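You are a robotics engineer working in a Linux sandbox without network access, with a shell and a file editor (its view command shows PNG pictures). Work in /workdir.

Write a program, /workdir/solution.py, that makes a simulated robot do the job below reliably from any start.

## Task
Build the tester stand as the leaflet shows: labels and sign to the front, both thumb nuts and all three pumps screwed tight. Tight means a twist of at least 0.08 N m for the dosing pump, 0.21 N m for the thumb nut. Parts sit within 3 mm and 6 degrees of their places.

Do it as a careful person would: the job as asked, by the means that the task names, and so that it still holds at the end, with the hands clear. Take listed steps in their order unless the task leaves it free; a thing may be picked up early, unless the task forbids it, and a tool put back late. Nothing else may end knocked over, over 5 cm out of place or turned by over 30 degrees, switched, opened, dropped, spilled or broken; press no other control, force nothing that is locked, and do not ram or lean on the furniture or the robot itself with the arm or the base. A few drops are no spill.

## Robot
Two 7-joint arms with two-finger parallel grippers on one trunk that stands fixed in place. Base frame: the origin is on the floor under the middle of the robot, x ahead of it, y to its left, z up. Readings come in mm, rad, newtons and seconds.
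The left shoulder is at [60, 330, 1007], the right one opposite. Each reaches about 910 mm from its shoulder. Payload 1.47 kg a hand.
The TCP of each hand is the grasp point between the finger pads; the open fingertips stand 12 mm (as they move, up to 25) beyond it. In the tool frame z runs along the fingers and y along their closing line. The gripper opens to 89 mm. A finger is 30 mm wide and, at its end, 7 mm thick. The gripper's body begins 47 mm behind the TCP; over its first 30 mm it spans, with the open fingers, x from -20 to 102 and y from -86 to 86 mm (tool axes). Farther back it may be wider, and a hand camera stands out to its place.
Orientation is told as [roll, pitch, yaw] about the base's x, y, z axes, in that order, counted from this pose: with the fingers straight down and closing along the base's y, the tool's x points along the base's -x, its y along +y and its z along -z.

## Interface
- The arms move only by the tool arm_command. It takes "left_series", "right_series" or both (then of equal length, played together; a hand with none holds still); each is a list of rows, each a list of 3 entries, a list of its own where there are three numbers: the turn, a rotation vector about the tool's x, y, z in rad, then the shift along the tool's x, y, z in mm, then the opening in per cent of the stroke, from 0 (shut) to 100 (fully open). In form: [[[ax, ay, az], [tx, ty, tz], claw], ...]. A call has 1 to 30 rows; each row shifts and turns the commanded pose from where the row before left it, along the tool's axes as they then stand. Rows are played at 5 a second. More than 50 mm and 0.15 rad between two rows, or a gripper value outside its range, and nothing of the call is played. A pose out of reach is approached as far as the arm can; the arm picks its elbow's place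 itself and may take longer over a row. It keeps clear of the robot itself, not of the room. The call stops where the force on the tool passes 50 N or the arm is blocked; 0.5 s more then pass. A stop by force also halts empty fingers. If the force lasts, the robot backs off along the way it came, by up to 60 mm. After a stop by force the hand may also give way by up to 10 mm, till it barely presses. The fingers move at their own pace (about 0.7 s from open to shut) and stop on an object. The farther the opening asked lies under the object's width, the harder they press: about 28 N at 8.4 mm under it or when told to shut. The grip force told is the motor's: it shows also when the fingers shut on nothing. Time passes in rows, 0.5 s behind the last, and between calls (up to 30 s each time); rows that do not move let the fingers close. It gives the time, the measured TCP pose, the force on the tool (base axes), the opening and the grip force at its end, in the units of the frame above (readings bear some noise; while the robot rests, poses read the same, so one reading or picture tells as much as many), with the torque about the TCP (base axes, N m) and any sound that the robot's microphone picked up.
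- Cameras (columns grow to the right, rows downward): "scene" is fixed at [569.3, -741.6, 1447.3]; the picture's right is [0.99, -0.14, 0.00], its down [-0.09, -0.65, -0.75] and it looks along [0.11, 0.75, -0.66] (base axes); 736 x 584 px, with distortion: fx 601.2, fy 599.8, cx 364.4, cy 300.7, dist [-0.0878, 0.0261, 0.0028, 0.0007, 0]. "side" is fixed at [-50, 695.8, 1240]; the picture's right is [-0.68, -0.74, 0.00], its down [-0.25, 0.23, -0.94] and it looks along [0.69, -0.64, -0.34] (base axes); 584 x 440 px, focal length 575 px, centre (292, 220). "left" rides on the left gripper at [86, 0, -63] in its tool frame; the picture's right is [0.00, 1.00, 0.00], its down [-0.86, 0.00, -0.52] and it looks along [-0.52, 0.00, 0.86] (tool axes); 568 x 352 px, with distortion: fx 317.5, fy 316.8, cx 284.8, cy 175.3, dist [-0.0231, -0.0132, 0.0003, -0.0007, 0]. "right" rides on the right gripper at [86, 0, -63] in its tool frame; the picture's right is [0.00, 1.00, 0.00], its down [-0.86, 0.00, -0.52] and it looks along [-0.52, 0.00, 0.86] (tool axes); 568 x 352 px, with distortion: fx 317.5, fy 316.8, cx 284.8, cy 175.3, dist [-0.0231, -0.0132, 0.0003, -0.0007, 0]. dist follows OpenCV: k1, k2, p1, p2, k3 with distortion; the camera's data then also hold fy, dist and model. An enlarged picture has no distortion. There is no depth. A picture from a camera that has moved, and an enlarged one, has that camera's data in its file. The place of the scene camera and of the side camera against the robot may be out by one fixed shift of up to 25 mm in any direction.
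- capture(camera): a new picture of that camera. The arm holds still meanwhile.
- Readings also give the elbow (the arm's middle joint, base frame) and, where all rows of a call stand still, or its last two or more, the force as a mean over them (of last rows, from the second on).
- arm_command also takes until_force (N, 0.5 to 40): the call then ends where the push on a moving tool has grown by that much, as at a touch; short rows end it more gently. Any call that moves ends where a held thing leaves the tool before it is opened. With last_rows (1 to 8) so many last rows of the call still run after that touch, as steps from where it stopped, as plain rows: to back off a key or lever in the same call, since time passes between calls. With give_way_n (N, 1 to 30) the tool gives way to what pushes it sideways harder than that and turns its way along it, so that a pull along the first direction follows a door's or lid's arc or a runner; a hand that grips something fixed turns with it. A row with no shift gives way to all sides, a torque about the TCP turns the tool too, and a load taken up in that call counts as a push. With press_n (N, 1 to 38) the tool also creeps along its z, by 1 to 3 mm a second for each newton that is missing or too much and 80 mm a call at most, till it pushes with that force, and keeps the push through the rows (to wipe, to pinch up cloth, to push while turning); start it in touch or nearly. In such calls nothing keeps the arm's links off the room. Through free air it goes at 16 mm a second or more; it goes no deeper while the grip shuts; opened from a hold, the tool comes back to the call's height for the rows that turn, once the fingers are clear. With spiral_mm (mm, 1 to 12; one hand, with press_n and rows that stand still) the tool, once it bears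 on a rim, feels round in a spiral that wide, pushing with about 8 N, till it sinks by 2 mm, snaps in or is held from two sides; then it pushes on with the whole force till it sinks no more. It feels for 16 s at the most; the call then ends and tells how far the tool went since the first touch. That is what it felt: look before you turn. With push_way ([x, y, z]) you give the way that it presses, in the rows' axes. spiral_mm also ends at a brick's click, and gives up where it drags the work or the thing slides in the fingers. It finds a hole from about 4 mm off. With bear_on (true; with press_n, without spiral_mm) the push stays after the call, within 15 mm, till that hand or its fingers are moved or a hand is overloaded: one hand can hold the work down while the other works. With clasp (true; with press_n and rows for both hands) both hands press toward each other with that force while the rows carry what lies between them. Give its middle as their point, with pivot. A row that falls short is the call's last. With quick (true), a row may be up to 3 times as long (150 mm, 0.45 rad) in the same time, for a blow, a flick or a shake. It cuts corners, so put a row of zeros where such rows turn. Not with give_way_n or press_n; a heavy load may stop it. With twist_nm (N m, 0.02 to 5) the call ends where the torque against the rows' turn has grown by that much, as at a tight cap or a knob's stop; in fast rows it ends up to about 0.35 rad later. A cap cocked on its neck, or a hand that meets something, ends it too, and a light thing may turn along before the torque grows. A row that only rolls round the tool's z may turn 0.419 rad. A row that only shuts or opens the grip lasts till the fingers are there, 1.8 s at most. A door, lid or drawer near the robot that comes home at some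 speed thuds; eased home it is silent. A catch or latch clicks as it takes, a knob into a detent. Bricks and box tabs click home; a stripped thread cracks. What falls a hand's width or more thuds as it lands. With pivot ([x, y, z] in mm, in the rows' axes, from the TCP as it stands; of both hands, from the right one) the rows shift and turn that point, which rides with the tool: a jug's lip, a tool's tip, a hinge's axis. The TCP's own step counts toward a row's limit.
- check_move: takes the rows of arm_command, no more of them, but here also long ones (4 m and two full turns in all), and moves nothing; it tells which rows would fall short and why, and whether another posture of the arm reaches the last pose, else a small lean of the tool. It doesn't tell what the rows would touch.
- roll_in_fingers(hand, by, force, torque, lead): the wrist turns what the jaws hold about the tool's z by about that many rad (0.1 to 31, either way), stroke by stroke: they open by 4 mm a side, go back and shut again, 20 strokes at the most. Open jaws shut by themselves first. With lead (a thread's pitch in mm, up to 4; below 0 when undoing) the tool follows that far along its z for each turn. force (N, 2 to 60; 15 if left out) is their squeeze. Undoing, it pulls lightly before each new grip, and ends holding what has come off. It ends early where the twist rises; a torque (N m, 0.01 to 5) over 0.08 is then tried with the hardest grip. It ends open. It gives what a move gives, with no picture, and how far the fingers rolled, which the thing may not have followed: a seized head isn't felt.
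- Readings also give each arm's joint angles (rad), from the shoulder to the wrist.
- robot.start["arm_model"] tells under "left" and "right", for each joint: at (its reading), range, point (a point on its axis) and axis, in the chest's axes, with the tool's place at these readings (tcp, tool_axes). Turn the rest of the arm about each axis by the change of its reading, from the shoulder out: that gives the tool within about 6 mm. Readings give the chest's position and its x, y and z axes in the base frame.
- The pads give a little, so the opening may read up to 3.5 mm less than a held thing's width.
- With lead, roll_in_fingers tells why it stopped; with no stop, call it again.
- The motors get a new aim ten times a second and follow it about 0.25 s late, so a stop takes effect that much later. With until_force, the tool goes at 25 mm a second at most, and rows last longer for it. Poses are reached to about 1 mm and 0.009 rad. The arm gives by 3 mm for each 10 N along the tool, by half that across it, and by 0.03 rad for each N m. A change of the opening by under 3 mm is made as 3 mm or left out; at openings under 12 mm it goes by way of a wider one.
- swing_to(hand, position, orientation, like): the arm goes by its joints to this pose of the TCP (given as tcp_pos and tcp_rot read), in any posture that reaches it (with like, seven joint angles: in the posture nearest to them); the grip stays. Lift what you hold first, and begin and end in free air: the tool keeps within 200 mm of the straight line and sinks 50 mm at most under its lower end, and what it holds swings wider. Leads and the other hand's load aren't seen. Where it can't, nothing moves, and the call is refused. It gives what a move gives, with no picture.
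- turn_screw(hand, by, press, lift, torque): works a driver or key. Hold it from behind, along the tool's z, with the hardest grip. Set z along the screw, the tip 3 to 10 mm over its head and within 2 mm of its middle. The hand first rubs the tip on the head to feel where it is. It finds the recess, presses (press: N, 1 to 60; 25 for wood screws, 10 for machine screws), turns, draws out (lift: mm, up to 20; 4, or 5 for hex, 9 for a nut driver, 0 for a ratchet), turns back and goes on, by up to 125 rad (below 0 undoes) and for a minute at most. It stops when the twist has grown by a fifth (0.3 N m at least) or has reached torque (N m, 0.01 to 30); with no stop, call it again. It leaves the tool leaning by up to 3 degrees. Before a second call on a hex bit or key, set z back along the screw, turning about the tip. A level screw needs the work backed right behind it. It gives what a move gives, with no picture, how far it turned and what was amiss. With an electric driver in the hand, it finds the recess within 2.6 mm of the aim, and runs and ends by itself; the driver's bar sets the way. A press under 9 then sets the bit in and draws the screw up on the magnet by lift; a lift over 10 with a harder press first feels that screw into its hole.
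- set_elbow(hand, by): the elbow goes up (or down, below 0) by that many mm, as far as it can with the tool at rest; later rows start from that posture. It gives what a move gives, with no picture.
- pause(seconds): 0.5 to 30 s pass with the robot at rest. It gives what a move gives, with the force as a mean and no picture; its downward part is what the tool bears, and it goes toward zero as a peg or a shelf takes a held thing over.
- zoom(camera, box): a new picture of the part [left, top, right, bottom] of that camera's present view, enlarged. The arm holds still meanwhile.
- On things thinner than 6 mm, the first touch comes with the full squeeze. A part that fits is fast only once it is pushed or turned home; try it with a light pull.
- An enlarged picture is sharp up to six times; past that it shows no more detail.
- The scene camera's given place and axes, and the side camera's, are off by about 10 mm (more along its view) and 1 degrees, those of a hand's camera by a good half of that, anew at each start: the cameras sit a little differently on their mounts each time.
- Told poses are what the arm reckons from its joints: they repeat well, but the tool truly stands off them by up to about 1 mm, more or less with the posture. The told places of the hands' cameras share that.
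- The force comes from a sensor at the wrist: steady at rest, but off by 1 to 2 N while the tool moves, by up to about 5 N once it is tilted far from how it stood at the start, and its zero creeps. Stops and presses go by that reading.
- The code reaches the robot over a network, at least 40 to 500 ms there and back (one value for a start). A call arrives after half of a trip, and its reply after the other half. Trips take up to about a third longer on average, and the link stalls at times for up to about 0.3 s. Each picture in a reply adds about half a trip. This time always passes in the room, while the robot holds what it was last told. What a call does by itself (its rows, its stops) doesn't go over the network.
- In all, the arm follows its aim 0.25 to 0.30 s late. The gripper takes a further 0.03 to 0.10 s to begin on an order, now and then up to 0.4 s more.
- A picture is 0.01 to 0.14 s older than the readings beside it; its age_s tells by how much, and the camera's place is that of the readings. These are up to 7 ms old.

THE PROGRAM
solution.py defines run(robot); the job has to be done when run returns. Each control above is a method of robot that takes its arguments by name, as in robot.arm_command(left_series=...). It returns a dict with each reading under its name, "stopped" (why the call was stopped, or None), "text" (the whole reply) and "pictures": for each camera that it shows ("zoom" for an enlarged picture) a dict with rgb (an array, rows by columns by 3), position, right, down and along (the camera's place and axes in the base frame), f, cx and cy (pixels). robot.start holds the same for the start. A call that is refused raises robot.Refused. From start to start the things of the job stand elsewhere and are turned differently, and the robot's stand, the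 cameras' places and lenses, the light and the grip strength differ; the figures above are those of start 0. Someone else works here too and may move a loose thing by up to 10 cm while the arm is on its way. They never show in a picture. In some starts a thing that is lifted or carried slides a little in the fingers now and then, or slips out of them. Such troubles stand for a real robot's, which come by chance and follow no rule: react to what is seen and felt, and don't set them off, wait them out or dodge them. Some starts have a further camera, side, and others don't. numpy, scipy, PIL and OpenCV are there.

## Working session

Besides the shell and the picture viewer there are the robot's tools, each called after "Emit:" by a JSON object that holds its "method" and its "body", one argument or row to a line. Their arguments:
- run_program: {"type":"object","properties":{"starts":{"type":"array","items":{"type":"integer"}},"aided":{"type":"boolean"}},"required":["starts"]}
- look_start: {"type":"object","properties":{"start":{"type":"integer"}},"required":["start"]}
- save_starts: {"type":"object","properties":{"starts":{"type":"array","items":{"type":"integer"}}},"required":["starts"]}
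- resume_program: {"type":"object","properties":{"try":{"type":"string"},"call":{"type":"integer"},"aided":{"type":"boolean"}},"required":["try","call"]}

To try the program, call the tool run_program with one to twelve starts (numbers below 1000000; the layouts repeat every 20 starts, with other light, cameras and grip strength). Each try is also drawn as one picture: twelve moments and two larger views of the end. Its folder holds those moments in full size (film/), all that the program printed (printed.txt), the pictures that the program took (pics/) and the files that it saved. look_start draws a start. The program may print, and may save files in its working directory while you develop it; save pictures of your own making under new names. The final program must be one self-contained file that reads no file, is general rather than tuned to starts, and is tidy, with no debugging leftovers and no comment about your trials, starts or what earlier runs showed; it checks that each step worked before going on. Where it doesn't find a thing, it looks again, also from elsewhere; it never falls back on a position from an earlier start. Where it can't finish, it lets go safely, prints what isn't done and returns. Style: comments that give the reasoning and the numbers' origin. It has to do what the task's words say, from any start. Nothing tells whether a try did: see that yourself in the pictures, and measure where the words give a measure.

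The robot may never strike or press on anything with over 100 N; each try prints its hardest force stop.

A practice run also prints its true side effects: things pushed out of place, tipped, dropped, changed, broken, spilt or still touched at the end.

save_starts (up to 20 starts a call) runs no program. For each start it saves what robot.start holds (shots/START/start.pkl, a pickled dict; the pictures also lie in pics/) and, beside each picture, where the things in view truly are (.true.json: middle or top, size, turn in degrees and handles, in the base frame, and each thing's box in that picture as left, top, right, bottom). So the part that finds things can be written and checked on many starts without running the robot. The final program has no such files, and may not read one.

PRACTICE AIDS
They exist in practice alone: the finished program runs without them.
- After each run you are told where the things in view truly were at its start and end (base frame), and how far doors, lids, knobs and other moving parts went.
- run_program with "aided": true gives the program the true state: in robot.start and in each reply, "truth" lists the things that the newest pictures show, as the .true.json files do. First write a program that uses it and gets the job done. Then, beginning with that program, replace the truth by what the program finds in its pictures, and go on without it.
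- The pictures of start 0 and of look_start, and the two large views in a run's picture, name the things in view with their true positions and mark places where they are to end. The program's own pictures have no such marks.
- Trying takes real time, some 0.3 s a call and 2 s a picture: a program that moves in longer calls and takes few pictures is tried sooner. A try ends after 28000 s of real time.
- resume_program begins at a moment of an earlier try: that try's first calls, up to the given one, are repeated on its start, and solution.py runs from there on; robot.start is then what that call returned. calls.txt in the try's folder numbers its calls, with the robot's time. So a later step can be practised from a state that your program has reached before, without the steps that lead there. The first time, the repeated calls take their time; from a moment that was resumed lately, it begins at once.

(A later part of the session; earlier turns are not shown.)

```bash
cd /workdir && sed -n '/STEP dosing/,/STEP sign/p' runs/032_start46/trace.txt | sed -E 's/ q\[[^]]*\]//; s/STOP stopped in row [0-9]+ \([a-z]+ hand\)/STOP/; s/arm_ //' | cut -c1-175 | head -150 | grep -v "# refine"
```

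```text
   # ==== STEP dosing pump call 274
275 t=571.6 l n=26  (479.9, 400.0, 1022.0; yaw 180.0, tilt 0.2) F[ 0.6 -0.2  0.2] M[ 0.02  0.08 -0.01] w=88.8
276 t=574.1 r n=8  (752.3, -368.1, 930.4; yaw -178.6, tilt 5.7) F[ 0.1  0.4 -0.2] M[-0.04  0.01 -0.01] w=88.8
277 t=0.0 capt r shot 37
278 t=575.9 r n=1  (752.1, -367.8, 930.7; yaw -178.6, tilt 5.8) F[-0.1  0.4 -0.1] M[-0.06 -0.02 -0.01] w=42.8
279 t=577.0 r n=2  (752.7, -369.8, 916.2; yaw -179.1, tilt 6.3) F[ 0.1  0.5 -0.1] M[-0.07  0.01 -0.01] w=42.8
280 t=580.7 r n=15 {'until_force': 4.0} (751.7, -369.8, 860.7; yaw -179.5, tilt 5.9) F[ 0.1  0.2 -0.2] M[-0.01  0.   -0.01] w=42.8
281 t=582.1 r n=1  (751.6, -369.8, 860.9; yaw -179.5, tilt 5.9) F[0.2 0.1 0. ] M[-0.03  0.02 -0.01] w=30.8
282 t=585.0 r n=11  (751.8, -369.6, 950.7; yaw -179.6, tilt 5.8) F[ 0.   0.3 -0.4] M[-0.04 -0.02 -0.02] w=30.8
283 t=589.2 r n=17  (705.3, -70.5, 983.9; yaw -179.2, tilt 6.1) F[ 0.1  0.5 -0.5] M[-0.06  0.   -0.01] w=30.8
284 t=0.0 capt r shot 38
   # align None cpu 0.2 (699.5, 0.7, 739.7; yaw 0.4, tilt 0.0)
   # sight ('dosing pump', (-0.0, -0.1, 28.6; yaw 180.0, tilt 6.0)) None cpu 0.2 
285 t=591.1 r n=3  (706.8, -71.3, 969.1; yaw -179.6, tilt 6.3) F[-0.1  0.4 -0.6] M[-0.06 -0.02 -0.01] w=30.8
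286 t=592.2 r n=2  (706.7, -70.9, 967.9; yaw -179.7, tilt 6.2) F[ 0.1  0.2 -0.3] M[-0.03  0.   -0.01] w=30.8
287 t=597.8 r n=24 {'until_force': 4.0} (707.6, -70.6, 881.8; yaw -179.7, tilt 5.7) F[0.1 0.3 0.1] M[-0.02  0.02 -0.01] w=30.8 STOP: the force on the tool changed by as much a
288 t=598.9 r n=2  (707.2, -70.7, 882.6; yaw -179.7, tilt 5.6) F[-0.1  0.3 -2.7] M[-0.02  0.03 -0.01] w=30.8
289 t=600.3 r n=3 {'until_force': 4.0} (706.8, -70.9, 881.7; yaw -179.7, tilt 5.9) F[-0.3  0.8  2.7] M[0.03 0.   0.  ] w=30.8
   # short dosing pump -0.1
290 t=601.6 r n=3 {'press_n': 4} (707.2, -70.8, 881.7; yaw -179.7, tilt 6.0) F[-1.   0.2  4.2] M[0.02 0.   0.  ] w=30.8
291 t=603.2 r n=1  (707.2, -70.9, 881.6; yaw -179.7, tilt 5.8) F[0.2 0.3 0.1] M[-0.03  0.02 -0.01] w=43.2
292 t=605.0 r n=5  (706.7, -71.0, 949.6; yaw -179.7, tilt 6.2) F[0.  0.4 0.1] M[-0.05  0.   -0.01] w=43.2
293 t=610.9 r n=26  (586.4, -67.8, 972.6; yaw 0.1, tilt 24.0) F[ 0.   0.2 -0.1] M[-0.01 -0.02 -0.02] w=88.4
294 t=0.0 capt r shot 39
   # align None cpu 0.2 (699.3, 0.5, 740.8; yaw 0.4, tilt 0.0)
   # check dosing pump 0.96 [ 0.33  0.17 -0.52] [-0.26 -0.02  0.  ]
   # arc ('dosing pump', (10.0, -72.0, 113.0; yaw -0.0, tilt 0.0)) (np.float64(-165.0), np.float64(165.0)) cpu 0.1 
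295 t=613.7 r n=5  (708.3, -70.7, 947.8; yaw 0.4, tilt 1.1) F[0.2 0.4 0.2] M[-0.06  0.02 -0.01] w=42.4
296 t=0.0 capt r shot 40
   # align None cpu 0.2 (699.5, 0.8, 741.2; yaw 0.5, tilt 0.0)
297 t=615.5 r n=2  (710.7, -70.5, 923.7; yaw 0.4, tilt 0.3) F[0.  0.5 0.3] M[-0.06 -0.02 -0.01] w=42.4
298 t=618.8 r n=13 {'until_force': 4.0} (709.8, -70.7, 877.3; yaw 0.4, tilt 0.5) F[-0.1  0.2  0. ] M[-0.02 -0.02  0.  ] w=42.4
299 t=619.9 r n=1  (709.7, -70.7, 877.2; yaw 0.4, tilt 0.5) F[0.  0.2 0. ] M[-0.01 -0.01  0.  ] w=30.8
300 t=627.2 r n=30 {'press_n': 3.5, 'twist_nm': 0.11} (709.5, -71.0, 874.6; yaw 36.3, tilt 0.3) F[-0.5 -0.1  2.5] M[-0.04 -0.03 -0.01] w=30.8
301 t=628.2 r n=1 {'press_n': 3.5, 'twist_nm': 0.11} (709.4, -71.0, 874.6; yaw 36.3, tilt 0.3) F[-0.6 -0.3  2.7] M[-0.07 -0.04 -0.01] w=30.8
   # stroke dosing pump (9.7, -72.3, 110.3; yaw 35.9, tilt 0.2) 324 False
302 t=629.4 r n=1  (709.3, -71.0, 872.4; yaw 36.8, tilt 0.3) F[-0.1  0.2 -0.1] M[-0.02 -0.02 -0.01] w=42.8
303 t=630.9 r n=4  (709.2, -70.9, 923.5; yaw 36.8, tilt 0.1) F[ 0.   0.5 -0.1] M[-0.07  0.   -0.01] w=42.8
304 t=633.4 r n=9  (709.7, -70.6, 922.9; yaw -143.6, tilt 0.2) F[ 0.2  0.2 -0.1] M[-0.01  0.01 -0.01] w=42.8
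305 t=634.6 r n=2  (709.7, -70.7, 923.0; yaw -143.8, tilt 0.2) F[0.  0.2 0.1] M[-0.02 -0.01 -0.01] w=42.8
306 t=637.9 r n=13 {'until_force': 4.0} (709.8, -70.8, 878.8; yaw -143.7, tilt 0.3) F[ 0.   0.5 -0.3] M[-0.06  0.   -0.01] w=42.8
307 t=639.1 r n=1  (709.8, -70.7, 879.0; yaw -143.7, tilt 0.5) F[ 0.1  0.6 -0.1] M[-0.08 -0.01  0.  ] w=30.8
308 t=644.6 r n=18 {'press_n': 3.5, 'twist_nm': 0.11} (710.0, -70.8, 877.3; yaw 36.5, tilt 0.2) F[ 0.4 -0.3  3. ] M[-0.03  0.11  0.01] w=30.8
   # stroke dosing pump (10.1, -72.1, 108.8; yaw -143.9, tilt 0.4) 504 False
309 t=645.8 r n=1  (709.4, -70.6, 874.2; yaw 36.5, tilt 0.2) F[ 0.2  0.5 -0.2] M[-0.06  0.02  0.  ] w=43.2
310 t=647.4 r n=4  (709.4, -70.8, 924.9; yaw 36.5, tilt 0.2) F[ 0.1  0.3 -0.1] M[-0.03  0.   -0.01] w=43.2
311 t=649.9 r n=9  (709.4, -70.5, 924.8; yaw -143.3, tilt 0.3) F[ 0.2  0.1 -0.1] M[-0.01  0.01 -0.01] w=43.2
312 t=651.0 r n=2  (710.2, -70.3, 923.9; yaw -143.4, tilt 0.3) F[ 0.1  0.4 -0.1] M[-0.05  0.01 -0.01] w=43.2
313 t=654.4 r n=13 {'until_force': 4.0} (710.8, -70.7, 877.9; yaw -143.4, tilt 0.2) F[ 0.1  0.3 -0.1] M[-0.04  0.01  0.  ] w=43.2
314 t=655.9 r n=1  (710.7, -70.7, 877.9; yaw -143.4, tilt 0.2) F[ 0.   0.4 -0.2] M[-0.05  0.01  0.  ] w=30.8
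315 t=660.3 r n=18 {'press_n': 3.5, 'twist_nm': 0.11} (709.8, -71.2, 876.3; yaw 36.6, tilt 0.1) F[-0.7  0.4  2.6] M[-0.04  0.04  0.01] w=30.8
   # stroke dosing pump (10.8, -72.3, 107.2; yaw 36.1, tilt 0.3) 684 False
316 t=661.4 r n=1  (709.9, -70.9, 874.1; yaw 36.6, tilt 0.1) F[0.  0.3 0.1] M[-0.03 -0.01  0.  ] w=43.2
317 t=662.9 r n=4  (710.0, -71.5, 923.4; yaw 36.6, tilt 0.1) F[ 0.2  0.3 -0.2] M[-0.04  0.02 -0.01] w=43.2
318 t=665.5 r n=9  (710.1, -70.8, 923.6; yaw -143.3, tilt 0.0) F[ 0.   0.2 -0.1] M[-0.02  0.   -0.01] w=43.2
319 t=666.6 r n=2  (710.1, -70.7, 923.8; yaw -143.4, tilt 0.0) F[ 0.1  0.3 -0.2] M[-0.04  0.   -0.01] w=43.2
320 t=669.9 r n=13 {'until_force': 4.0} (709.9, -70.5, 878.2; yaw -143.4, tilt 0.0) F[ 0.2  0.3 -0.2] M[-0.04  0.02  0.  ] w=43.2
321 t=671.0 r n=1  (709.9, -70.6, 878.2; yaw -143.4, tilt 0.1) F[0.3 0.3 0. ] M[-0.04  0.03  0.  ] w=30.8
322 t=672.9 r n=18 {'press_n': 3.5, 'twist_nm': 0.11} (709.6, -71.0, 877.8; yaw 168.0, tilt 0.2) F[0.5 0.5 0.5] M[-0.03  0.03 -0.13] w=30.8 STOP: the torque grew by the amount
323 t=674.1 r n=2  (709.6, -71.0, 877.7; yaw 165.9, tilt 0.3) F[ 0.2 -0.1  0.2] M[-0.04  0.03  0.  ] w=30.8
324 t=675.2 r n=2  (709.7, -70.9, 877.7; yaw 163.8, tilt 0.2) F[ 0.7  0.1 -0.1] M[-0.04  0.02  0.14] w=30.8
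325 t=676.4 r n=2  (709.7, -70.9, 877.7; yaw 161.7, tilt 0.2) F[0.3 0.1 0.1] M[-0.04  0.01  0.34] w=30.8
326 t=677.5 r n=2  (709.7, -70.9, 877.7; yaw 159.5, tilt 0.2) F[ 0.1  0.3 -0.1] M[-0.04 -0.01  0.28] w=30.8
   # stroke dosing pump (9.6, -72.2, 106.8; yaw -21.0, tilt 0.2) 741 True
327 t=678.6 r n=1  (709.7, -70.9, 877.7; yaw 159.0, tilt 0.2) F[0.  0.3 0.1] M[-0.04  0.   -0.01] w=42.8
328 t=680.5 r n=5  (709.4, -71.3, 947.7; yaw 159.0, tilt 1.1) F[ 0.1  0.1 -0.4] M[-0.02  0.02 -0.01] w=42.8
   # TIGHT dosing pump turned 741 yaw -21
329 t=687.1 r n=29  (585.9, -64.3, 969.1; yaw -0.2, tilt 24.0) F[ 0.1  0.5 -0.3] M[-0.06 -0.02 -0.04] w=88.8
330 t=0.0 capt r shot 41
   # align None cpu 0.3 (699.3, 0.8, 741.0; yaw 0.5, tilt 0.0)
   # check dosing pump 0.81 [-0.09  0.08 -0.78] [-0.03 -0.03  2.81]
   # ==== STEP dosing pump call 330
331 t=693.7 r n=26  (753.4, -298.7, 930.7; yaw -178.3, tilt 6.3) F[ 0.1  0.3 -0.3] M[-0.04  0.   -0.01] w=88.8
332 t=0.0 capt r shot 42
333 t=695.4 r n=1  (753.4, -298.6, 930.7; yaw -178.3, tilt 6.3) F[ 0.   0.4 -0.2] M[-0.05  0.   -0.01] w=43.2
334 t=696.5 r n=2  (751.8, -299.3, 916.0; yaw -179.8, tilt 5.7) F[ 0.2  0.2 -0.3] M[-0.02  0.03 -0.01] w=43.2
335 t=700.3 r n=15 {'until_force': 4.0} (751.8, -298.8, 860.9; yaw -179.8, tilt 5.8) F[0.2 0.4 0. ] M[-0.04  0.02 -0.01] w=43.2
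336 t=701.5 r n=1  (751.9, -298.9, 860.8; yaw -179.8, tilt 5.9) F[0.1 0.4 0. ] M[-0.05  0.   -0.01] w=30.8
337 t=704.4 r n=11  (751.9, -298.9, 951.8; yaw 179.7, tilt 5.9) F[ 0.2  0.3 -0.3] M[-0.04  0.03 -0.02] w=30.8
338 t=708.8 r n=17  (700.6, -1.2, 985.3; yaw -179.4, tilt 9.0) F[0.4 0.3 0.2] M[-0.03  0.05 -0.01] w=30.8
339 t=0.0 capt r shot 43
   # align None cpu 0.2 (700.0, 1.4, 740.7; yaw 0.4, tilt 0.0)
   # sight ('dosing pump', (-0.1, -0.1, 28.4; yaw 180.0, tilt 6.0)) None cpu 0.3 
340 t=710.6 r n=3  (703.0, -0.7, 968.1; yaw -179.4, tilt 8.1) F[ 0.1  0.3 -0.1] M[-0.04  0.   -0.01] w=30.8
341 t=711.9 r n=2  (703.9, 0.2, 969.3; yaw -179.9, tilt 7.8) F[0.1 0.5 0.2] M[-0.05  0.02 -0.02] w=30.8
342 t=713.0 r n=2  (702.7, -0.2, 967.6; yaw -179.4, tilt 8.1) F[ 0.1  0.3 -0.3] M[-0.02 -0.01 -0.01] w=30.8
343 t=714.1 r n=2  (702.9, -0.2, 968.4; yaw -179.4, tilt 8.1) F[-0.1  0.1 -0.4] M[-0.01 -0.02 -0.01] w=30.8
344 t=719.6 r n=24 {'until_force': 4.0} (706.8, 1.8, 886.7; yaw -180.0, tilt 6.1) F[-0.2  0.2  0.4] M[-0.02 -0.02  0.  ] w=30.8 STOP: the force on the tool changed by as much 
345 t=720.8 r n=2  (706.8, 1.7, 888.7; yaw -180.0, tilt 6.1) F[ 0.1  0.4 -0.1] M[-0.04  0.01 -0.01] w=30.8
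346 t=722.5 r n=6 {'until_force': 4.0} (707.3, 2.0, 886.8; yaw -180.0, tilt 6.1) F[-0.2  0.3  0.6] M[-0.05 -0.02 -0.01] w=30.8 STOP: the force on the tool changed by as much a
   # short dosing pump 4.2
347 t=723.8 r n=3 {'press_n': 4} (707.4, 2.0, 886.8; yaw 180.0, tilt 6.2) F[-0.9  0.   3.5] M[-0.09  0.02 -0.01] w=30.8
348 t=724.9 r n=1  (706.9, 1.7, 882.8; yaw -179.5, tilt 6.1) F[0.1 0.3 0. ] M[-0.04  0.01 -0.01] w=43.2
349 t=726.6 r n=5  (706.2, 1.3, 953.2; yaw -179.5, tilt 7.7) F[0.2 0.2 0. ] M[-0.02  0.02 -0.01] w=43.2
350 t=732.6 r n=26  (585.5, 6.2, 974.6; yaw 0.1, tilt 23.9) F[ 0.2  0.1 -0.2] M[-0.01  0.   -0.02] w=88.8
351 t=0.0 capt r shot 44
   # align None cpu 0.3 (699.5, 0.7, 740.9; yaw 0.5, tilt 0.0)
   # check dosing pump 0.96 [1.05 1.62 3.41] [-3.76  0.04 -0.  ]
   # arc ('dosing pump', (10.0, 0.0, 113.0; yaw -0.0, tilt 0.0)) (np.float64(-165.0), np.float64(165.0)) cpu 0.1 
352 t=735.4 r n=5  (708.9, 0.4, 947.1; yaw 0.6, tilt 7.0) F[ 0.2 -0.2 -0.1] M[0.04 0.02 0.  ] w=42.8
353 t=0.0 capt r shot 45
   # align None cpu 0.3 (699.8, 0.7, 740.8; yaw 0.1, tilt 0.0)
354 t=737.3 r n=2  (707.4, 0.1, 923.4; yaw 0.6, tilt 5.9) F[0.1 0.3 0.2] M[-0.02  0.01 -0.01] w=42.8
355 t=740.6 r n=13 {'until_force': 4.0} (708.4, 0.1, 877.5; yaw 0.6, tilt 3.7) F[ 0.1  0.2 -0.1] M[-0.02  0.01  0.  ] w=42.8
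356 t=741.7 r n=1  (708.3, 0.3, 877.6; yaw 0.6, tilt 3.7) F[ 0.2  0.3 -0.2] M[-0.04  0.02 -0.01] w=32.0
357 t=749.7 r n=30 {'press_n': 3.5, 'twist_nm': 0.11} (709.2, 0.3, 870.1; yaw 41.8, tilt 3.4) F[ 0.5 -1.1  1.1] M[-0.1  -0.07 -0.02] w=30.8
   # stroke dosing pump (10.5, -0.1, 105.6; yaw 41.2, tilt 2.7) 319 False
358 t=750.8 r n=1  (708.3, 0.5, 870.0; yaw 41.9, tilt 3.8) F[ 0.1  0.2 -0.1] M[-0.02  0.01 -0.01] w=42.8
359 t=752.4 r n=4  (707.7, 0.6, 919.1; yaw 41.9, tilt 5.2) F[ 0.1  0.6 -0.5] M[-0.08  0.   -0.02] w=42.8
360 t=755.1 r n=9  (707.8, 0.9, 918.9; yaw -138.7, tilt 5.2) F[ 0.1  0.1 -0.4] M[0.01 0.01 0.  ] w=42.8
361 t=756.2 r n=2  (707.4, -0.1, 922.6; yaw -138.7, tilt 5.5) F[ 0.   0.1 -0.2] M[ 0.    0.   -0.01] w=42.8
362 t=759.6 r n=13 {'until_force': 4.0} (708.7, 0.7, 879.1; yaw -138.8, tilt 3.7) F[0.1 0.3 0. ] M[-0.04  0.   -0.01] w=42.8
363 t=760.8 r n=1  (708.7, 0.7, 879.0; yaw -138.8, tilt 3.7) F[0.  0.3 0.1] M[-0.06  0.   -0.01] w=30.8
364 t=766.3 r n=18 {'press_n': 3.5, 'twist_nm': 0.11} (709.1, 0.5, 876.8; yaw 42.2, tilt 4.0) F[0.5 0.  2.3] M[-0.14 -0.14 -0.02] w=30.8
   # stroke dosing pump (11.9, 0.4, 108.2; yaw -137.9, tilt 7.7) 498 False
365 t=767.5 r n=1  (709.0, 0.4, 875.5; yaw 42.2, tilt 3.8) F[-0.1  0.  -0.1] M[ 0.   -0.02 -0.01] w=42.8
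366 t=769.0 r n=4  (707.8, 0.4, 925.3; yaw 42.3, tilt 5.8) F[0.1 0.3 0.2] M[-0.03  0.02  0.  ] w=42.8
367 t=771.6 r n=9  (708.0, 0.3, 925.7; yaw -137.9, tilt 5.9) F[-0.1  0.1  0.2] M[ 0.   -0.02 -0.01] w=42.8
368 t=772.8 r n=2  (708.1, 0.3, 921.9; yaw -138.0, tilt 5.4) F[0.  0.1 0. ] M[-0.01 -0.01  0.  ] w=42.8
369 t=775.9 r n=12 {'until_force': 4.0} (708.1, 0.4, 878.7; yaw -138.0, tilt 4.1) F[0.1 0.2 0. ] M[-0.01  0.01  0.  ] w=42.8
370 t=777.1 r n=1  (708.2, 0.6, 879.2; yaw -138.0, tilt 3.8) F[-0.1  0.1  0.5] M[-0.01 -0.02 -0.01] w=30.8
371 t=782.2 r n=18 {'press_n': 3.5, 'twist_nm': 0.11} (708.8, 1.0, 876.9; yaw 41.8, tilt 3.9) F[ 0.4 -0.2  3.5] M[-0.19 -0.12  0.  ] w=30.8
   # stroke dosing pump (11.2, 0.8, 107.1; yaw 41.7, tilt 8.0) 678 False
372 t=783.5 r n=1  (708.5, 0.4, 875.1; yaw 42.2, tilt 3.9) F[ 0.1  0.2 -0.2] M[-0.01  0.01  0.  ] w=42.8
373 t=785.3 r n=4  (707.3, 0.3, 925.5; yaw 42.1, tilt 5.6) F[ 0.1  0.2 -0.5] M[-0.01  0.   -0.01] w=42.8
374 t=788.0 r n=9  (707.6, 0.1, 925.6; yaw -138.2, tilt 5.7) F[ 0.   0.1 -0.1] M[ 0.    0.   -0.01] w=42.8
375 t=789.2 r n=2  (707.8, 0.2, 922.3; yaw -138.3, tilt 5.7) F[-0.2  0.1  0. ] M[-0.01 -0.03  0.  ] w=42.8
376 t=792.5 r n=13 {'until_force': 4.0} (707.8, 0.7, 877.5; yaw -138.3, tilt 3.6) F[-0.1  0.2  0. ] M[-0.01 -0.02  0.  ] w=42.8
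377 t=793.7 r n=1  (707.9, 0.7, 877.5; yaw -138.2, tilt 3.6) F[0.1 0.1 0. ] M[ 0.   -0.01  0.  ] w=30.4
378 t=795.5 r n=18 {'press_n': 3.5, 'twist_nm': 0.11} (707.3, -0.1, 877.1; yaw -179.3, tilt 3.4) F[0.2 1.1 0.9] M[ 0.01  0.06 -0.08] w=30.4 STOP: the torque grew by the amount
379 t=796.6 r n=2  (708.1, -0.4, 877.2; yaw 178.9, tilt 3.3) F[-0.2  0.8  0.3] M[0.   0.07 0.04] w=30.4
380 t=797.7 r n=2  (707.9, -0.1, 877.1; yaw 176.4, tilt 3.4) F[-0.6  1.2  0.2] M[0.04 0.09 0.09] w=30.4
381 t=798.9 r n=2  (708.0, -0.2, 877.1; yaw 174.2, tilt 3.3) F[ 0.3  0.9 -0.2] M[-0.03  0.03  0.13] w=30.4
382 t=800.0 r n=2  (707.9, 0.0, 877.1; yaw 171.9, tilt 3.3) F[ 0.2  0.5 -0.1] M[-0.03  0.    0.14] w=30.4
383 t=801.1 r n=2  (707.6, -0.3, 877.0; yaw 169.6, tilt 3.5) F[0.2 0.8 0.4] M[-0.08  0.01  0.15] w=30.4
384 t=802.3 r n=2  (707.6, -0.2, 877.0; yaw 167.4, tilt 3.5) F[0.4 0.7 0. ] M[-0.03 -0.01  0.22] w=30.4
385 t=803.4 r n=2  (707.8, -0.3, 877.0; yaw 165.6, tilt 3.7) F[0.7 1.  0.3] M[-0.09  0.    0.43] w=30.8
   # stroke dosing pump (9.8, -1.4, 106.8; yaw -14.5, tilt 2.6) 734 True
386 t=804.5 r n=1  (707.9, -0.4, 876.9; yaw 164.6, tilt 3.4) F[ 0.   0.3 -0.1] M[-0.03  0.    0.  ] w=42.8
387 t=806.3 r n=5  (707.0, -0.6, 946.9; yaw 164.8, tilt 6.7) F[ 0.   0.3 -0.1] M[-0.03  0.    0.  ] w=42.8
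   # TIGHT dosing pump turned 734 yaw -14
388 t=812.7 r n=28  (584.9, 5.7, 968.0; yaw 0.2, tilt 24.1) F[ 0.1  0.3 -0.4] M[-0.02 -0.02 -0.01] w=88.8
389 t=0.0 capt r shot 46
```

```bash
cd /workdir && ls && wc -l src/*.py && cat src/a_geom.py src/b_vision.py
```

```text
dev
pics
runs
shots
solution.py
src
start0
   92 src/a_geom.py
  381 src/b_vision.py
  206 src/c_parts.py
  187 src/d_arm.py
  176 src/e_find.py
  234 src/f_scene.py
  320 src/g_job.py
 1596 total
import functools
import math
from itertools import islice
from typing import NamedTuple

import cv2
import numpy as np
from scipy.spatial.transform import Rotation

EX, EY, EZ = np.eye(3)
DOWN = np.diag([-1.0, 1.0, -1.0])      # tool axes at roll = pitch = yaw = 0


def vec(*a):
    return np.array(a, float)


def unit(v):
    return v / (np.linalg.norm(v, axis=-1, keepdims=True) + 1e-12)


def turn(rotvec):
    return Rotation.from_rotvec(rotvec).as_matrix()


def turn_of(R):
    return Rotation.from_matrix(R).as_rotvec()


def rz(deg):
    return turn(EZ * math.radians(deg))


def rx(deg):
    return turn(EX * math.radians(deg))


def ry(deg):
    return turn(EY * math.radians(deg))


def wrap(deg, period=360.0):
    return (deg + period / 2) % period - period / 2


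class Pose:
    """A rigid frame: place p (mm) and axes R (columns)."""

    def __init__(self, p=(0, 0, 0), R=None):
        self.p = np.array(p, float)
        self.R = np.eye(3) if R is None else np.array(R, float)

    def __matmul__(self, other):
        return Pose(self.R @ other.p + self.p, self.R @ other.R)

    def __call__(self, points):
        return np.asarray(points, float) @ self.R.T + self.p

    def __repr__(self):
        return "(%.1f, %.1f, %.1f; yaw %.1f, tilt %.1f)" % (*self.p, self.yaw, self.tilt)

    @property
    def inv(self):
        return Pose(-self.R.T @ self.p, self.R.T)

    @property
    def yaw(self):
        return math.degrees(math.atan2(-self.R[0, 1], self.R[1, 1]))

    @property
    def tilt(self):
        return math.degrees(math.acos(min(1.0, abs(self.R[2, 2]))))

    def shifted(self, d):
        return Pose(self.p + d, self.R)

    def up(self, h):
        return self.shifted(EZ * h)

    def nudged(self, d):
        """Shifted by d[:3] and turned about its own origin by d[3:], both in the parent's axes."""
        return Pose(self.p + d[:3], turn(d[3:]) @ self.R)


def angle_between(a, b):
    """The turn from one pose to another, in degrees."""
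    return math.degrees(np.linalg.norm(turn_of(a.R.T @ b.R)))


def hand_axes(yaw, lean=0.0):
    """Tool axes for a yaw and a lean about the closing line; a positive lean lowers the camera's side."""
    return rz(yaw) @ ry(-lean) @ DOWN


# --------------------------------------------------------------------------------------------
# Pictures and solids
# --------------------------------------------------------------------------------------------

class Shot:
    """One picture of a hand camera, with the tool's pose and the opening when it was taken."""

    def __init__(self, picture, hand):
        self.hand, self.tool, self.width = hand, hand.pose, hand.width
        self.rgb = picture["rgb"].astype(np.float32)
        self.size = vec(self.rgb.shape[1], self.rgb.shape[0])
        self.focal = vec(picture["f"], picture.get("fy", picture["f"]))
        self.centre = vec(picture["cx"], picture["cy"])
        self.dist = np.array(picture.get("dist", np.zeros(5)), float)

    @property
    def camera(self):
        return self.tool @ self.hand.mount

    def pixels(self, points):
        """Pixels of points given in the camera's frame."""
        k1, k2, p1, p2, k3 = self.dist
        depth = np.maximum(points[..., 2], 1.0)
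        x, y = points[..., 0] / depth, points[..., 1] / depth
        r2 = np.minimum(x * x + y * y, 1.5)      # the lens polynomial folds over far outside the picture
        k = 1 + r2 * (k1 + r2 * (k2 + r2 * k3))
        bent = [x * k + 2 * p1 * x * y + p2 * (r2 + 2 * x * x), y * k + p1 * (r2 + 2 * y * y) + 2 * p2 * x * y]
        return np.stack(bent, -1) * self.focal + self.centre

    def project(self, points):
        return self.pixels(self.camera.inv(points))

    def within(self, uv, margin=2):
        return ((uv >= margin) & (uv <= self.size - 1 - margin)).all(-1)

    def rays(self, uv):
        """Unit directions (base frame) through pixels."""
        uv = np.asarray(uv, float)
        ray = np.concatenate([(uv - self.centre) / self.focal, np.ones(uv.shape[:-1] + (1,))], -1)
        for _ in range(3):
            ray[..., :2] += (uv - self.pixels(ray)) / self.focal
        return unit(ray @ self.camera.R.T)

    def on_level(self, uv, z):
        """Where the rays through pixels meet the height z."""
        ray, eye = self.rays(uv), self.camera.p
        return eye + ray * ((z - eye[2]) / np.minimum(ray[..., 2:], -1e-3))


def sample(image, uv):
    """Bilinear values of an image at an array of pixels of any shape."""
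    flat = uv.reshape(-1, 2).astype(np.float32)
    padded = np.zeros((-(-max(len(flat), 1) // 1000) * 1000, 2), np.float32)
    padded[:len(flat)] = flat
    out = cv2.remap(image, padded.reshape(-1, 1000, 2), None, cv2.INTER_LINEAR, borderMode=cv2.BORDER_REPLICATE)
    return out.reshape((-1,) + image.shape[2:])[:len(flat)].reshape(uv.shape[:-1] + image.shape[2:])


class Box:
    """A block along its model's axes. `own` is 1 where it has the model's colour, 0 for a label."""

    def __init__(self, xs, ys, zs, rounding=0.0, own=1, drawn=True):
        self.lo, self.hi = np.sort(np.array([xs, ys, zs], float), axis=1).T
        self.rounding, self.own, self.drawn = rounding, own, drawn

    def hit(self, eye, rays):
        """Distance along each ray (inf for a miss), and the upward part of the face that it meets."""
        rays = np.where(np.abs(rays) < 1e-9, 1e-9, rays)
        a, b = (self.lo - eye) / rays, (self.hi - eye) / rays
        near = np.minimum(a, b)
        t = near.max(1)
        met = (t < np.maximum(a, b).min(1)) & (t > 0)
        return np.where(met, t, np.inf), (near.argmax(1) == 2) * -np.sign(rays[:, 2])

    def distance(self, points):
        d = np.maximum(self.lo - points, points - self.hi)
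        return np.linalg.norm(np.maximum(d, 0), axis=-1) + np.minimum(d.max(-1), 0)

    def edges(self, eye, step):
        """Points on the sharp edges, their tangents, and where the rounded edges appear from the eye."""
        out, r = [], self.rounding
        for along in range(3):
            i, j = (along + 1) % 3, (along + 2) % 3
            length = self.hi[along] - self.lo[along] - 2 * r - 2
            if length < 1:
                continue
            n = max(1, round(length / step))
            for si in (-1, 1):
                for sj in (-1, 1):
                    p = np.zeros((n, 3))
                    p[:, along] = self.lo[along] + r + 1 + (np.arange(n) + 0.5) / n * length
                    p[:, i], p[:, j] = (self.hi if si > 0 else self.lo)[i], (self.hi if sj > 0 else self.lo)[j]
                    faces = int(si * (eye[i] - p[0, i]) > 0) + int(sj * (eye[j] - p[0, j]) > 0)
                    if faces == 0:
                        continue
                    tangent, corner = np.eye(3)[along], si * np.eye(3)[i] + sj * np.eye(3)[j]
                    way = unit(corner if faces == 2 else np.cross(tangent, eye - p[0]))
                    out.append((p, np.tile(tangent, (n, 1)), p + r * (way * np.sign(way @ corner) - corner)))
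        return out


class Rod:
    """A cylinder along its model's z. A hole or a mouth is a very flat one with own = 0."""

    def __init__(self, x, y, radius, zs, rounding=0.0, own=1, drawn=True):
        self.mid, self.radius, self.zs = vec(x, y, 0), radius, zs
        self.lo, self.hi = vec(x - radius, y - radius, zs[0]), vec(x + radius, y + radius, zs[1])
        self.rounding, self.own, self.drawn = rounding, own, drawn

    def hit(self, eye, rays):
        o, flat = (eye - self.mid)[:2], rays[:, :2]
        a, b = (flat * flat).sum(1) + 1e-12, flat @ o
        square = b * b - a * (o @ o - self.radius ** 2)
        root = np.sqrt(np.maximum(square, 0))
        rise = np.where(np.abs(rays[:, 2]) < 1e-9, 1e-9, rays[:, 2])
        za, zb = (self.zs[0] - eye[2]) / rise, (self.zs[1] - eye[2]) / rise
        side, cap = (-b - root) / a, np.minimum(za, zb)
        t = np.maximum(side, cap)
        met = (square > 0) & (t < np.minimum((root - b) / a, np.maximum(za, zb))) & (t > 0)
        return np.where(met, t, np.inf), (cap > side) * -np.sign(rise)

    def distance(self, points):
        d = np.stack([np.linalg.norm((points - self.mid)[..., :2], axis=-1) - self.radius,
                      np.maximum(self.zs[0] - points[..., 2], points[..., 2] - self.zs[1])], -1)
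        return np.linalg.norm(np.maximum(d, 0), axis=-1) + np.minimum(d.max(-1), 0)

    def edges(self, eye, step):
        out, r = [], self.rounding
        angles = np.linspace(0, 2 * np.pi, max(20, int(2 * np.pi * self.radius / step)), endpoint=False)
        radial = np.stack([np.cos(angles), np.sin(angles), 0 * angles], 1)
        tangent = np.cross(EZ, radial)
        height = self.zs[1] - self.zs[0]
        for z, sign in ((self.zs[1], 1), (self.zs[0], -1))[:2 if height > 1 else 1]:
            p = self.mid + radial * self.radius + EZ * z
            corner = radial + sign * EZ
            both = (((eye - p) * radial).sum(1) > 0) & (sign * (eye[2] - z) > 0)
            way = unit(np.where(both[:, None], corner, np.cross(tangent, eye - p)))
            out.append((p, tangent, p + r * (way * np.sign((way * corner).sum(1))[:, None] - corner)))
        o = (eye - self.mid)[:2]
        if np.linalg.norm(o) > self.radius + 1 and height > 2 * r + 3:
            n = max(2, round(height / step))
            zs = self.zs[0] + r + 1 + (np.arange(n) + 0.5) / n * (height - 2 * r - 2)
            for sign in (-1, 1):
                a = math.atan2(o[1], o[0]) + sign * math.acos(self.radius / np.linalg.norm(o))
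                p = self.mid + self.radius * vec(math.cos(a), math.sin(a), 0) + zs[:, None] * EZ
                out.append((p, np.tile(EZ, (n, 1)), p))
        return out


class Thing:
    """A model (solids, and a tone that is high on its colour) at a pose.

    The pose is in the robot's frame, or in that of its `holder`: a hand, or the stand's base. With
    `creases` the edges between its own faces count too: light comes from above, so tops are brighter.
    """

    shiny = False

    def __init__(self, name, solids, tone=None, pose=None, step=3.0, creases=False, holder=None):
        self.name, self.solids, self.tone, self.pose = name, solids, tone, pose
        self.step, self.creases, self.holder = step, creases, holder
        self.lo = np.min([s.lo for s in solids], 0)
        self.hi = np.max([s.hi for s in solids], 0)

    def place(self, shot=None):
        """The pose in the robot's frame, now or when the shot was taken."""
        if self.holder is None:
            return self.pose
        return (shot.tool if shot is not None and shot.hand is self.holder else self.holder.pose) @ self.pose

    def shade(self, rgb):
        """What is higher inside the thing than outside at its edges: its tone, or the glare that bleaches metal."""
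        return self.tone(rgb) + self.shiny * np.clip((rgb[..., :2].min(-1) - 215) / 35, 0, 1)

    def hit(self, eye, rays):
        """Distance, upward part and `own` of what rays in the model's frame meet first."""
        t, up, own = np.full(len(rays), np.inf), np.zeros(len(rays)), np.zeros(len(rays))
        for solid in self.solids:
            ts, ups = solid.hit(eye, rays)
            nearer = ts < t
            t[nearer], up[nearer], own[nearer] = ts[nearer], ups[nearer], solid.own
        return t, up, own

    def distance(self, points):
        local = self.place().inv(points)
        return np.min([s.distance(local) for s in self.solids], 0)


def hidden(shot, points, others):
    """Which points (base frame) lie behind one of the other things in this shot."""
    out = np.zeros(len(points), bool)
    for other in others:
        back = other.place(shot).inv
        eye = back(shot.camera.p)
        way = back(points) - eye
        near = np.isfinite(Box(*zip(other.lo, other.hi)).hit(eye, unit(way))[0]) | \
            ((eye > other.lo) & (eye < other.hi)).all()
        if near.any():
            out[near] |= other.hit(eye, unit(way[near]))[0] < np.linalg.norm(way[near], axis=1) - 1.0
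    return out


# --------------------------------------------------------------------------------------------
# Fitting models to the edges in pictures
# --------------------------------------------------------------------------------------------

def brightness(rgb):
    return rgb.mean(-1)


class Outline:
    """The edges that a thing should show in a shot: model points, and image normals to the duller side."""

    def __init__(self, shot, thing, others, creases=True):
        self.shot, self.thing = shot, thing
        place = thing.place(shot)
        eye = place.inv(shot.camera.p)
        pieces = [e for s in thing.solids if s.drawn for e in s.edges(eye, thing.step)]
        sharp, tangent, points = (np.concatenate(a) for a in zip(*pieces))
        reach = np.linalg.norm(sharp - eye, axis=1)
        across = unit(np.cross(tangent, sharp - eye))
        # Two rays, a hair to either side of each edge, tell whether it shows and which side is which.
        (ta, upa, owna), (tb, upb, ownb) = (thing.hit(eye, unit(sharp + s * 0.15 * across - eye)) for s in (1, -1))
        shows = np.abs(np.minimum(ta, tb) - reach) < 2.0
        side = owna - ownb
        self.crease = side == 0
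        if creases and thing.creases:
            higher = np.where(np.isfinite(ta + tb) & (upa > 0), np.clip(np.minimum(tb, 1e6) - np.minimum(ta, 1e6), -9, 9), 0)
            side = np.where(self.crease, np.where(upa != upb, np.sign(upa - upb), np.fix(higher / 4)), side)
        across = across * -np.sign(side)[:, None]
        uv = shot.project(place(points))
        along = shot.project(place(points + 0.5 * tangent)) - uv
        normal = unit(along[:, ::-1] * vec(1, -1))
        normal *= np.sign(((shot.project(place(points + across)) - uv) * normal).sum(1))[:, None]
        keep = shows & (side != 0) & shot.within(uv, 4) & (shot.camera.inv(place(points))[:, 2] > 25)
        for s in (-1.5, 1.5):
            if keep.any():
                keep[keep] = ~hidden(shot, place(points[keep] + s * across[keep] + unit(eye - points[keep]) * 2), others)
        self.points, self.normal, self.crease = points[keep], normal[keep], self.crease[keep]
        self.scale = shot.focal[0] / reach[keep]        # px to a mm

    def pixels(self):
        return self.shot.project(self.thing.place(self.shot)(self.points))

    def slopes(self, uv, reach):
        """Offsets (px) along each normal, and how steeply the colour changes there in the expected way."""
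        offsets = np.arange(-reach - 2.5, reach + 2.6, 0.5)
        lines = uv[:, None] + offsets[:, None] * self.normal[:, None]
        sideways = (self.normal[:, ::-1] * vec(1, -1))[:, None]
        colour = sum(sample(self.shot.rgb, lines + s * sideways) for s in (-1.2, 0, 1.2)) / 3
        tone = np.where(self.crease[:, None], brightness(colour), self.thing.shade(colour))

        def slope(a):
            return (a[:, :-4] + a[:, 1:-3] - a[:, 3:-1] - a[:, 4:]) / 3

        return offsets[2:-2], np.linalg.norm(slope(colour), axis=-1) * (slope(tone) > 0)

    def match(self, reach):
        """Find each edge in the picture within `reach` px; strong and near ones are preferred."""
        uv = self.pixels()
        offsets, slope = self.slopes(uv, reach)
        left, mid, right = slope[:, :-2], slope[:, 1:-1], slope[:, 2:]
        peak = (mid >= left) & (mid > right) & (mid > 3.0)        # 3 grey levels a pixel is above the grain
        score = peak * np.minimum(mid, 40) * np.exp(-0.7 * (offsets[1:-1] / reach) ** 2)
        rows, best = np.arange(len(uv)), score.argmax(1)
        a, b, c = left[rows, best], mid[rows, best], right[rows, best]
        shift = offsets[1:-1][best] + 0.25 * (a - c) / np.minimum(a - 2 * b + c, -1e-6)
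        self.weight = (score[rows, best] > 0) * np.minimum(b / 12, 1.0)
        self.found = uv + self.normal * np.where(self.weight > 0, shift, 0)[:, None]

    def misfit(self):
        return ((self.pixels() - self.found) * self.normal).sum(1)


def jaws(hand, width):
    return Thing("fingers", finger_solids(width), dark, Pose(), 2.0, holder=hand)


def fingers(shot):
    """The jaws as they stood in a shot."""
    return jaws(shot.hand, shot.width)


class Free:
    """A pose that a fit may change: obj.attr, with a standard deviation (mm, degrees) for each freedom."""

    def __init__(self, obj, attr, spread):
        self.obj, self.attr, self.first = obj, attr, getattr(obj, attr)
        self.spread = np.r_[spread[:3], np.radians(spread[3:])]
        self.axes = np.flatnonzero(self.spread)
        self.values = np.zeros(len(self.axes))

    def set(self, values):
        self.values, d = values, np.zeros(6)
        d[self.axes] = values * self.spread[self.axes]
        setattr(self.obj, self.attr, self.first.nudged(d))


def solve(outlines, frees, cuts):
    """Gauss-Newton steps that move the free poses onto matched edges; misfits over `cut` px are ignored."""
    def misfits():
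        return np.concatenate([o.misfit() for o in outlines])

    trust = np.concatenate([o.weight for o in outlines])
    for cut in cuts:
        error, columns = misfits(), []
        for free in frees:
            values = free.values
            for probe in np.eye(len(values)) * 0.01:
                free.set(values + probe)
                columns.append((misfits() - error) / 0.01)
            free.set(values)
        jacobian, x = np.array(columns).T, np.concatenate([f.values for f in frees])
        # Neighbouring edge points err alike, so each counts as if it were good to 1.5 px only.
        weight = trust * np.clip(1 - (error / cut) ** 2, 0, 1) ** 2 / 1.5 ** 2
        x = x - np.linalg.solve(jacobian.T @ (jacobian * weight[:, None]) + np.eye(len(x)),
                                jacobian.T @ (weight * error) + x)
        for free, values in zip(frees, np.split(x, np.cumsum([len(f.axes) for f in frees]))):
            free.set(values)


def outlines_of(pairs, others, creases=True):
    out = []
    for shot, thing in pairs:
        around = [o for o in others if o is not thing] + ([] if thing.name == "fingers" else [fingers(shot)])
        around += [jaws(h, h.width) for h in {o.holder for o in others} - {None, shot.hand} if not isinstance(h, Thing)]
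        out.append(Outline(shot, thing, around, creases))
    return [o for o in out if len(o.points)]


def fit(pairs, frees, others, reaches):
    """Match and solve in turn for pairs of (shot, thing), with search widths (px) from coarse to fine."""
    outlines = []
    for reach in reaches:
        outlines = outlines_of(pairs, others, creases=reach <= 3)
        if not outlines:
            break
        for outline in outlines:
            outline.match(reach)
        solve(outlines, frees, [1.6 * reach, 0.8 * reach])
    return outlines


def grid(*spans):
    """All combinations of (half width, step) ranges, as rows."""
    axes = [np.arange(-round(half / step), round(half / step) + 1) * step for half, step in spans]
    return np.stack(np.meshgrid(*axes, indexing="ij"), -1).reshape(-1, len(spans))


def search(shots, thing, poses, shifts, others, blur=1.3):
    """Put the thing at the best of all poses x shifts, judged by the edges that it would have there.

    The pictures are blurred by about half a step of the shifts, so that no edge falls between two.
    """
    best, best_pose = -1.0, poses[0]
    slopes = {}
    for shot in shots:
        smooth = cv2.GaussianBlur(shot.rgb, (0, 0), blur)
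        layers = np.dstack([smooth, thing.shade(smooth)]).astype(np.float32) * blur
        slopes[shot] = np.gradient(layers, axis=1), np.gradient(layers, axis=0)
    for pose in poses:
        thing.pose, total, count = pose, np.zeros(len(shifts)), 10
        for o in outlines_of([(s, thing) for s in shots], others, creases=False):
            pick = slice(None, None, len(o.points) // 150 + 1)
            place, normal = thing.place(o.shot), o.normal[pick]
            uv = o.shot.project(place(o.points[pick]) + (shifts @ (place.R @ pose.R.T).T)[:, None])
            slope = sum(sample(slopes[o.shot][k], uv) * normal[:, k, None] for k in (0, 1))
            strength = np.minimum(np.linalg.norm(slope[..., :3], axis=-1) / 16, 1) * (slope[..., 3] < 0)
            total, count = total + (strength * o.shot.within(uv)).sum(1), count + len(normal)
        if total.max() / count > best:
            best, best_pose = total.max() / count, pose.shifted(shifts[total.argmax()])
    thing.pose = best_pose
    return best


def agreement(outlines):
    """The share of the expected edge points that were found where the model has them, to 1.3 px or 0.5 mm."""
    good = [(o.weight > 0) & (np.abs(o.misfit()) < np.maximum(1.3, 0.5 * o.scale)) for o in outlines]
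    return float(np.concatenate(good).mean()) if sum(map(len, good)) >= 15 else 0.0
```

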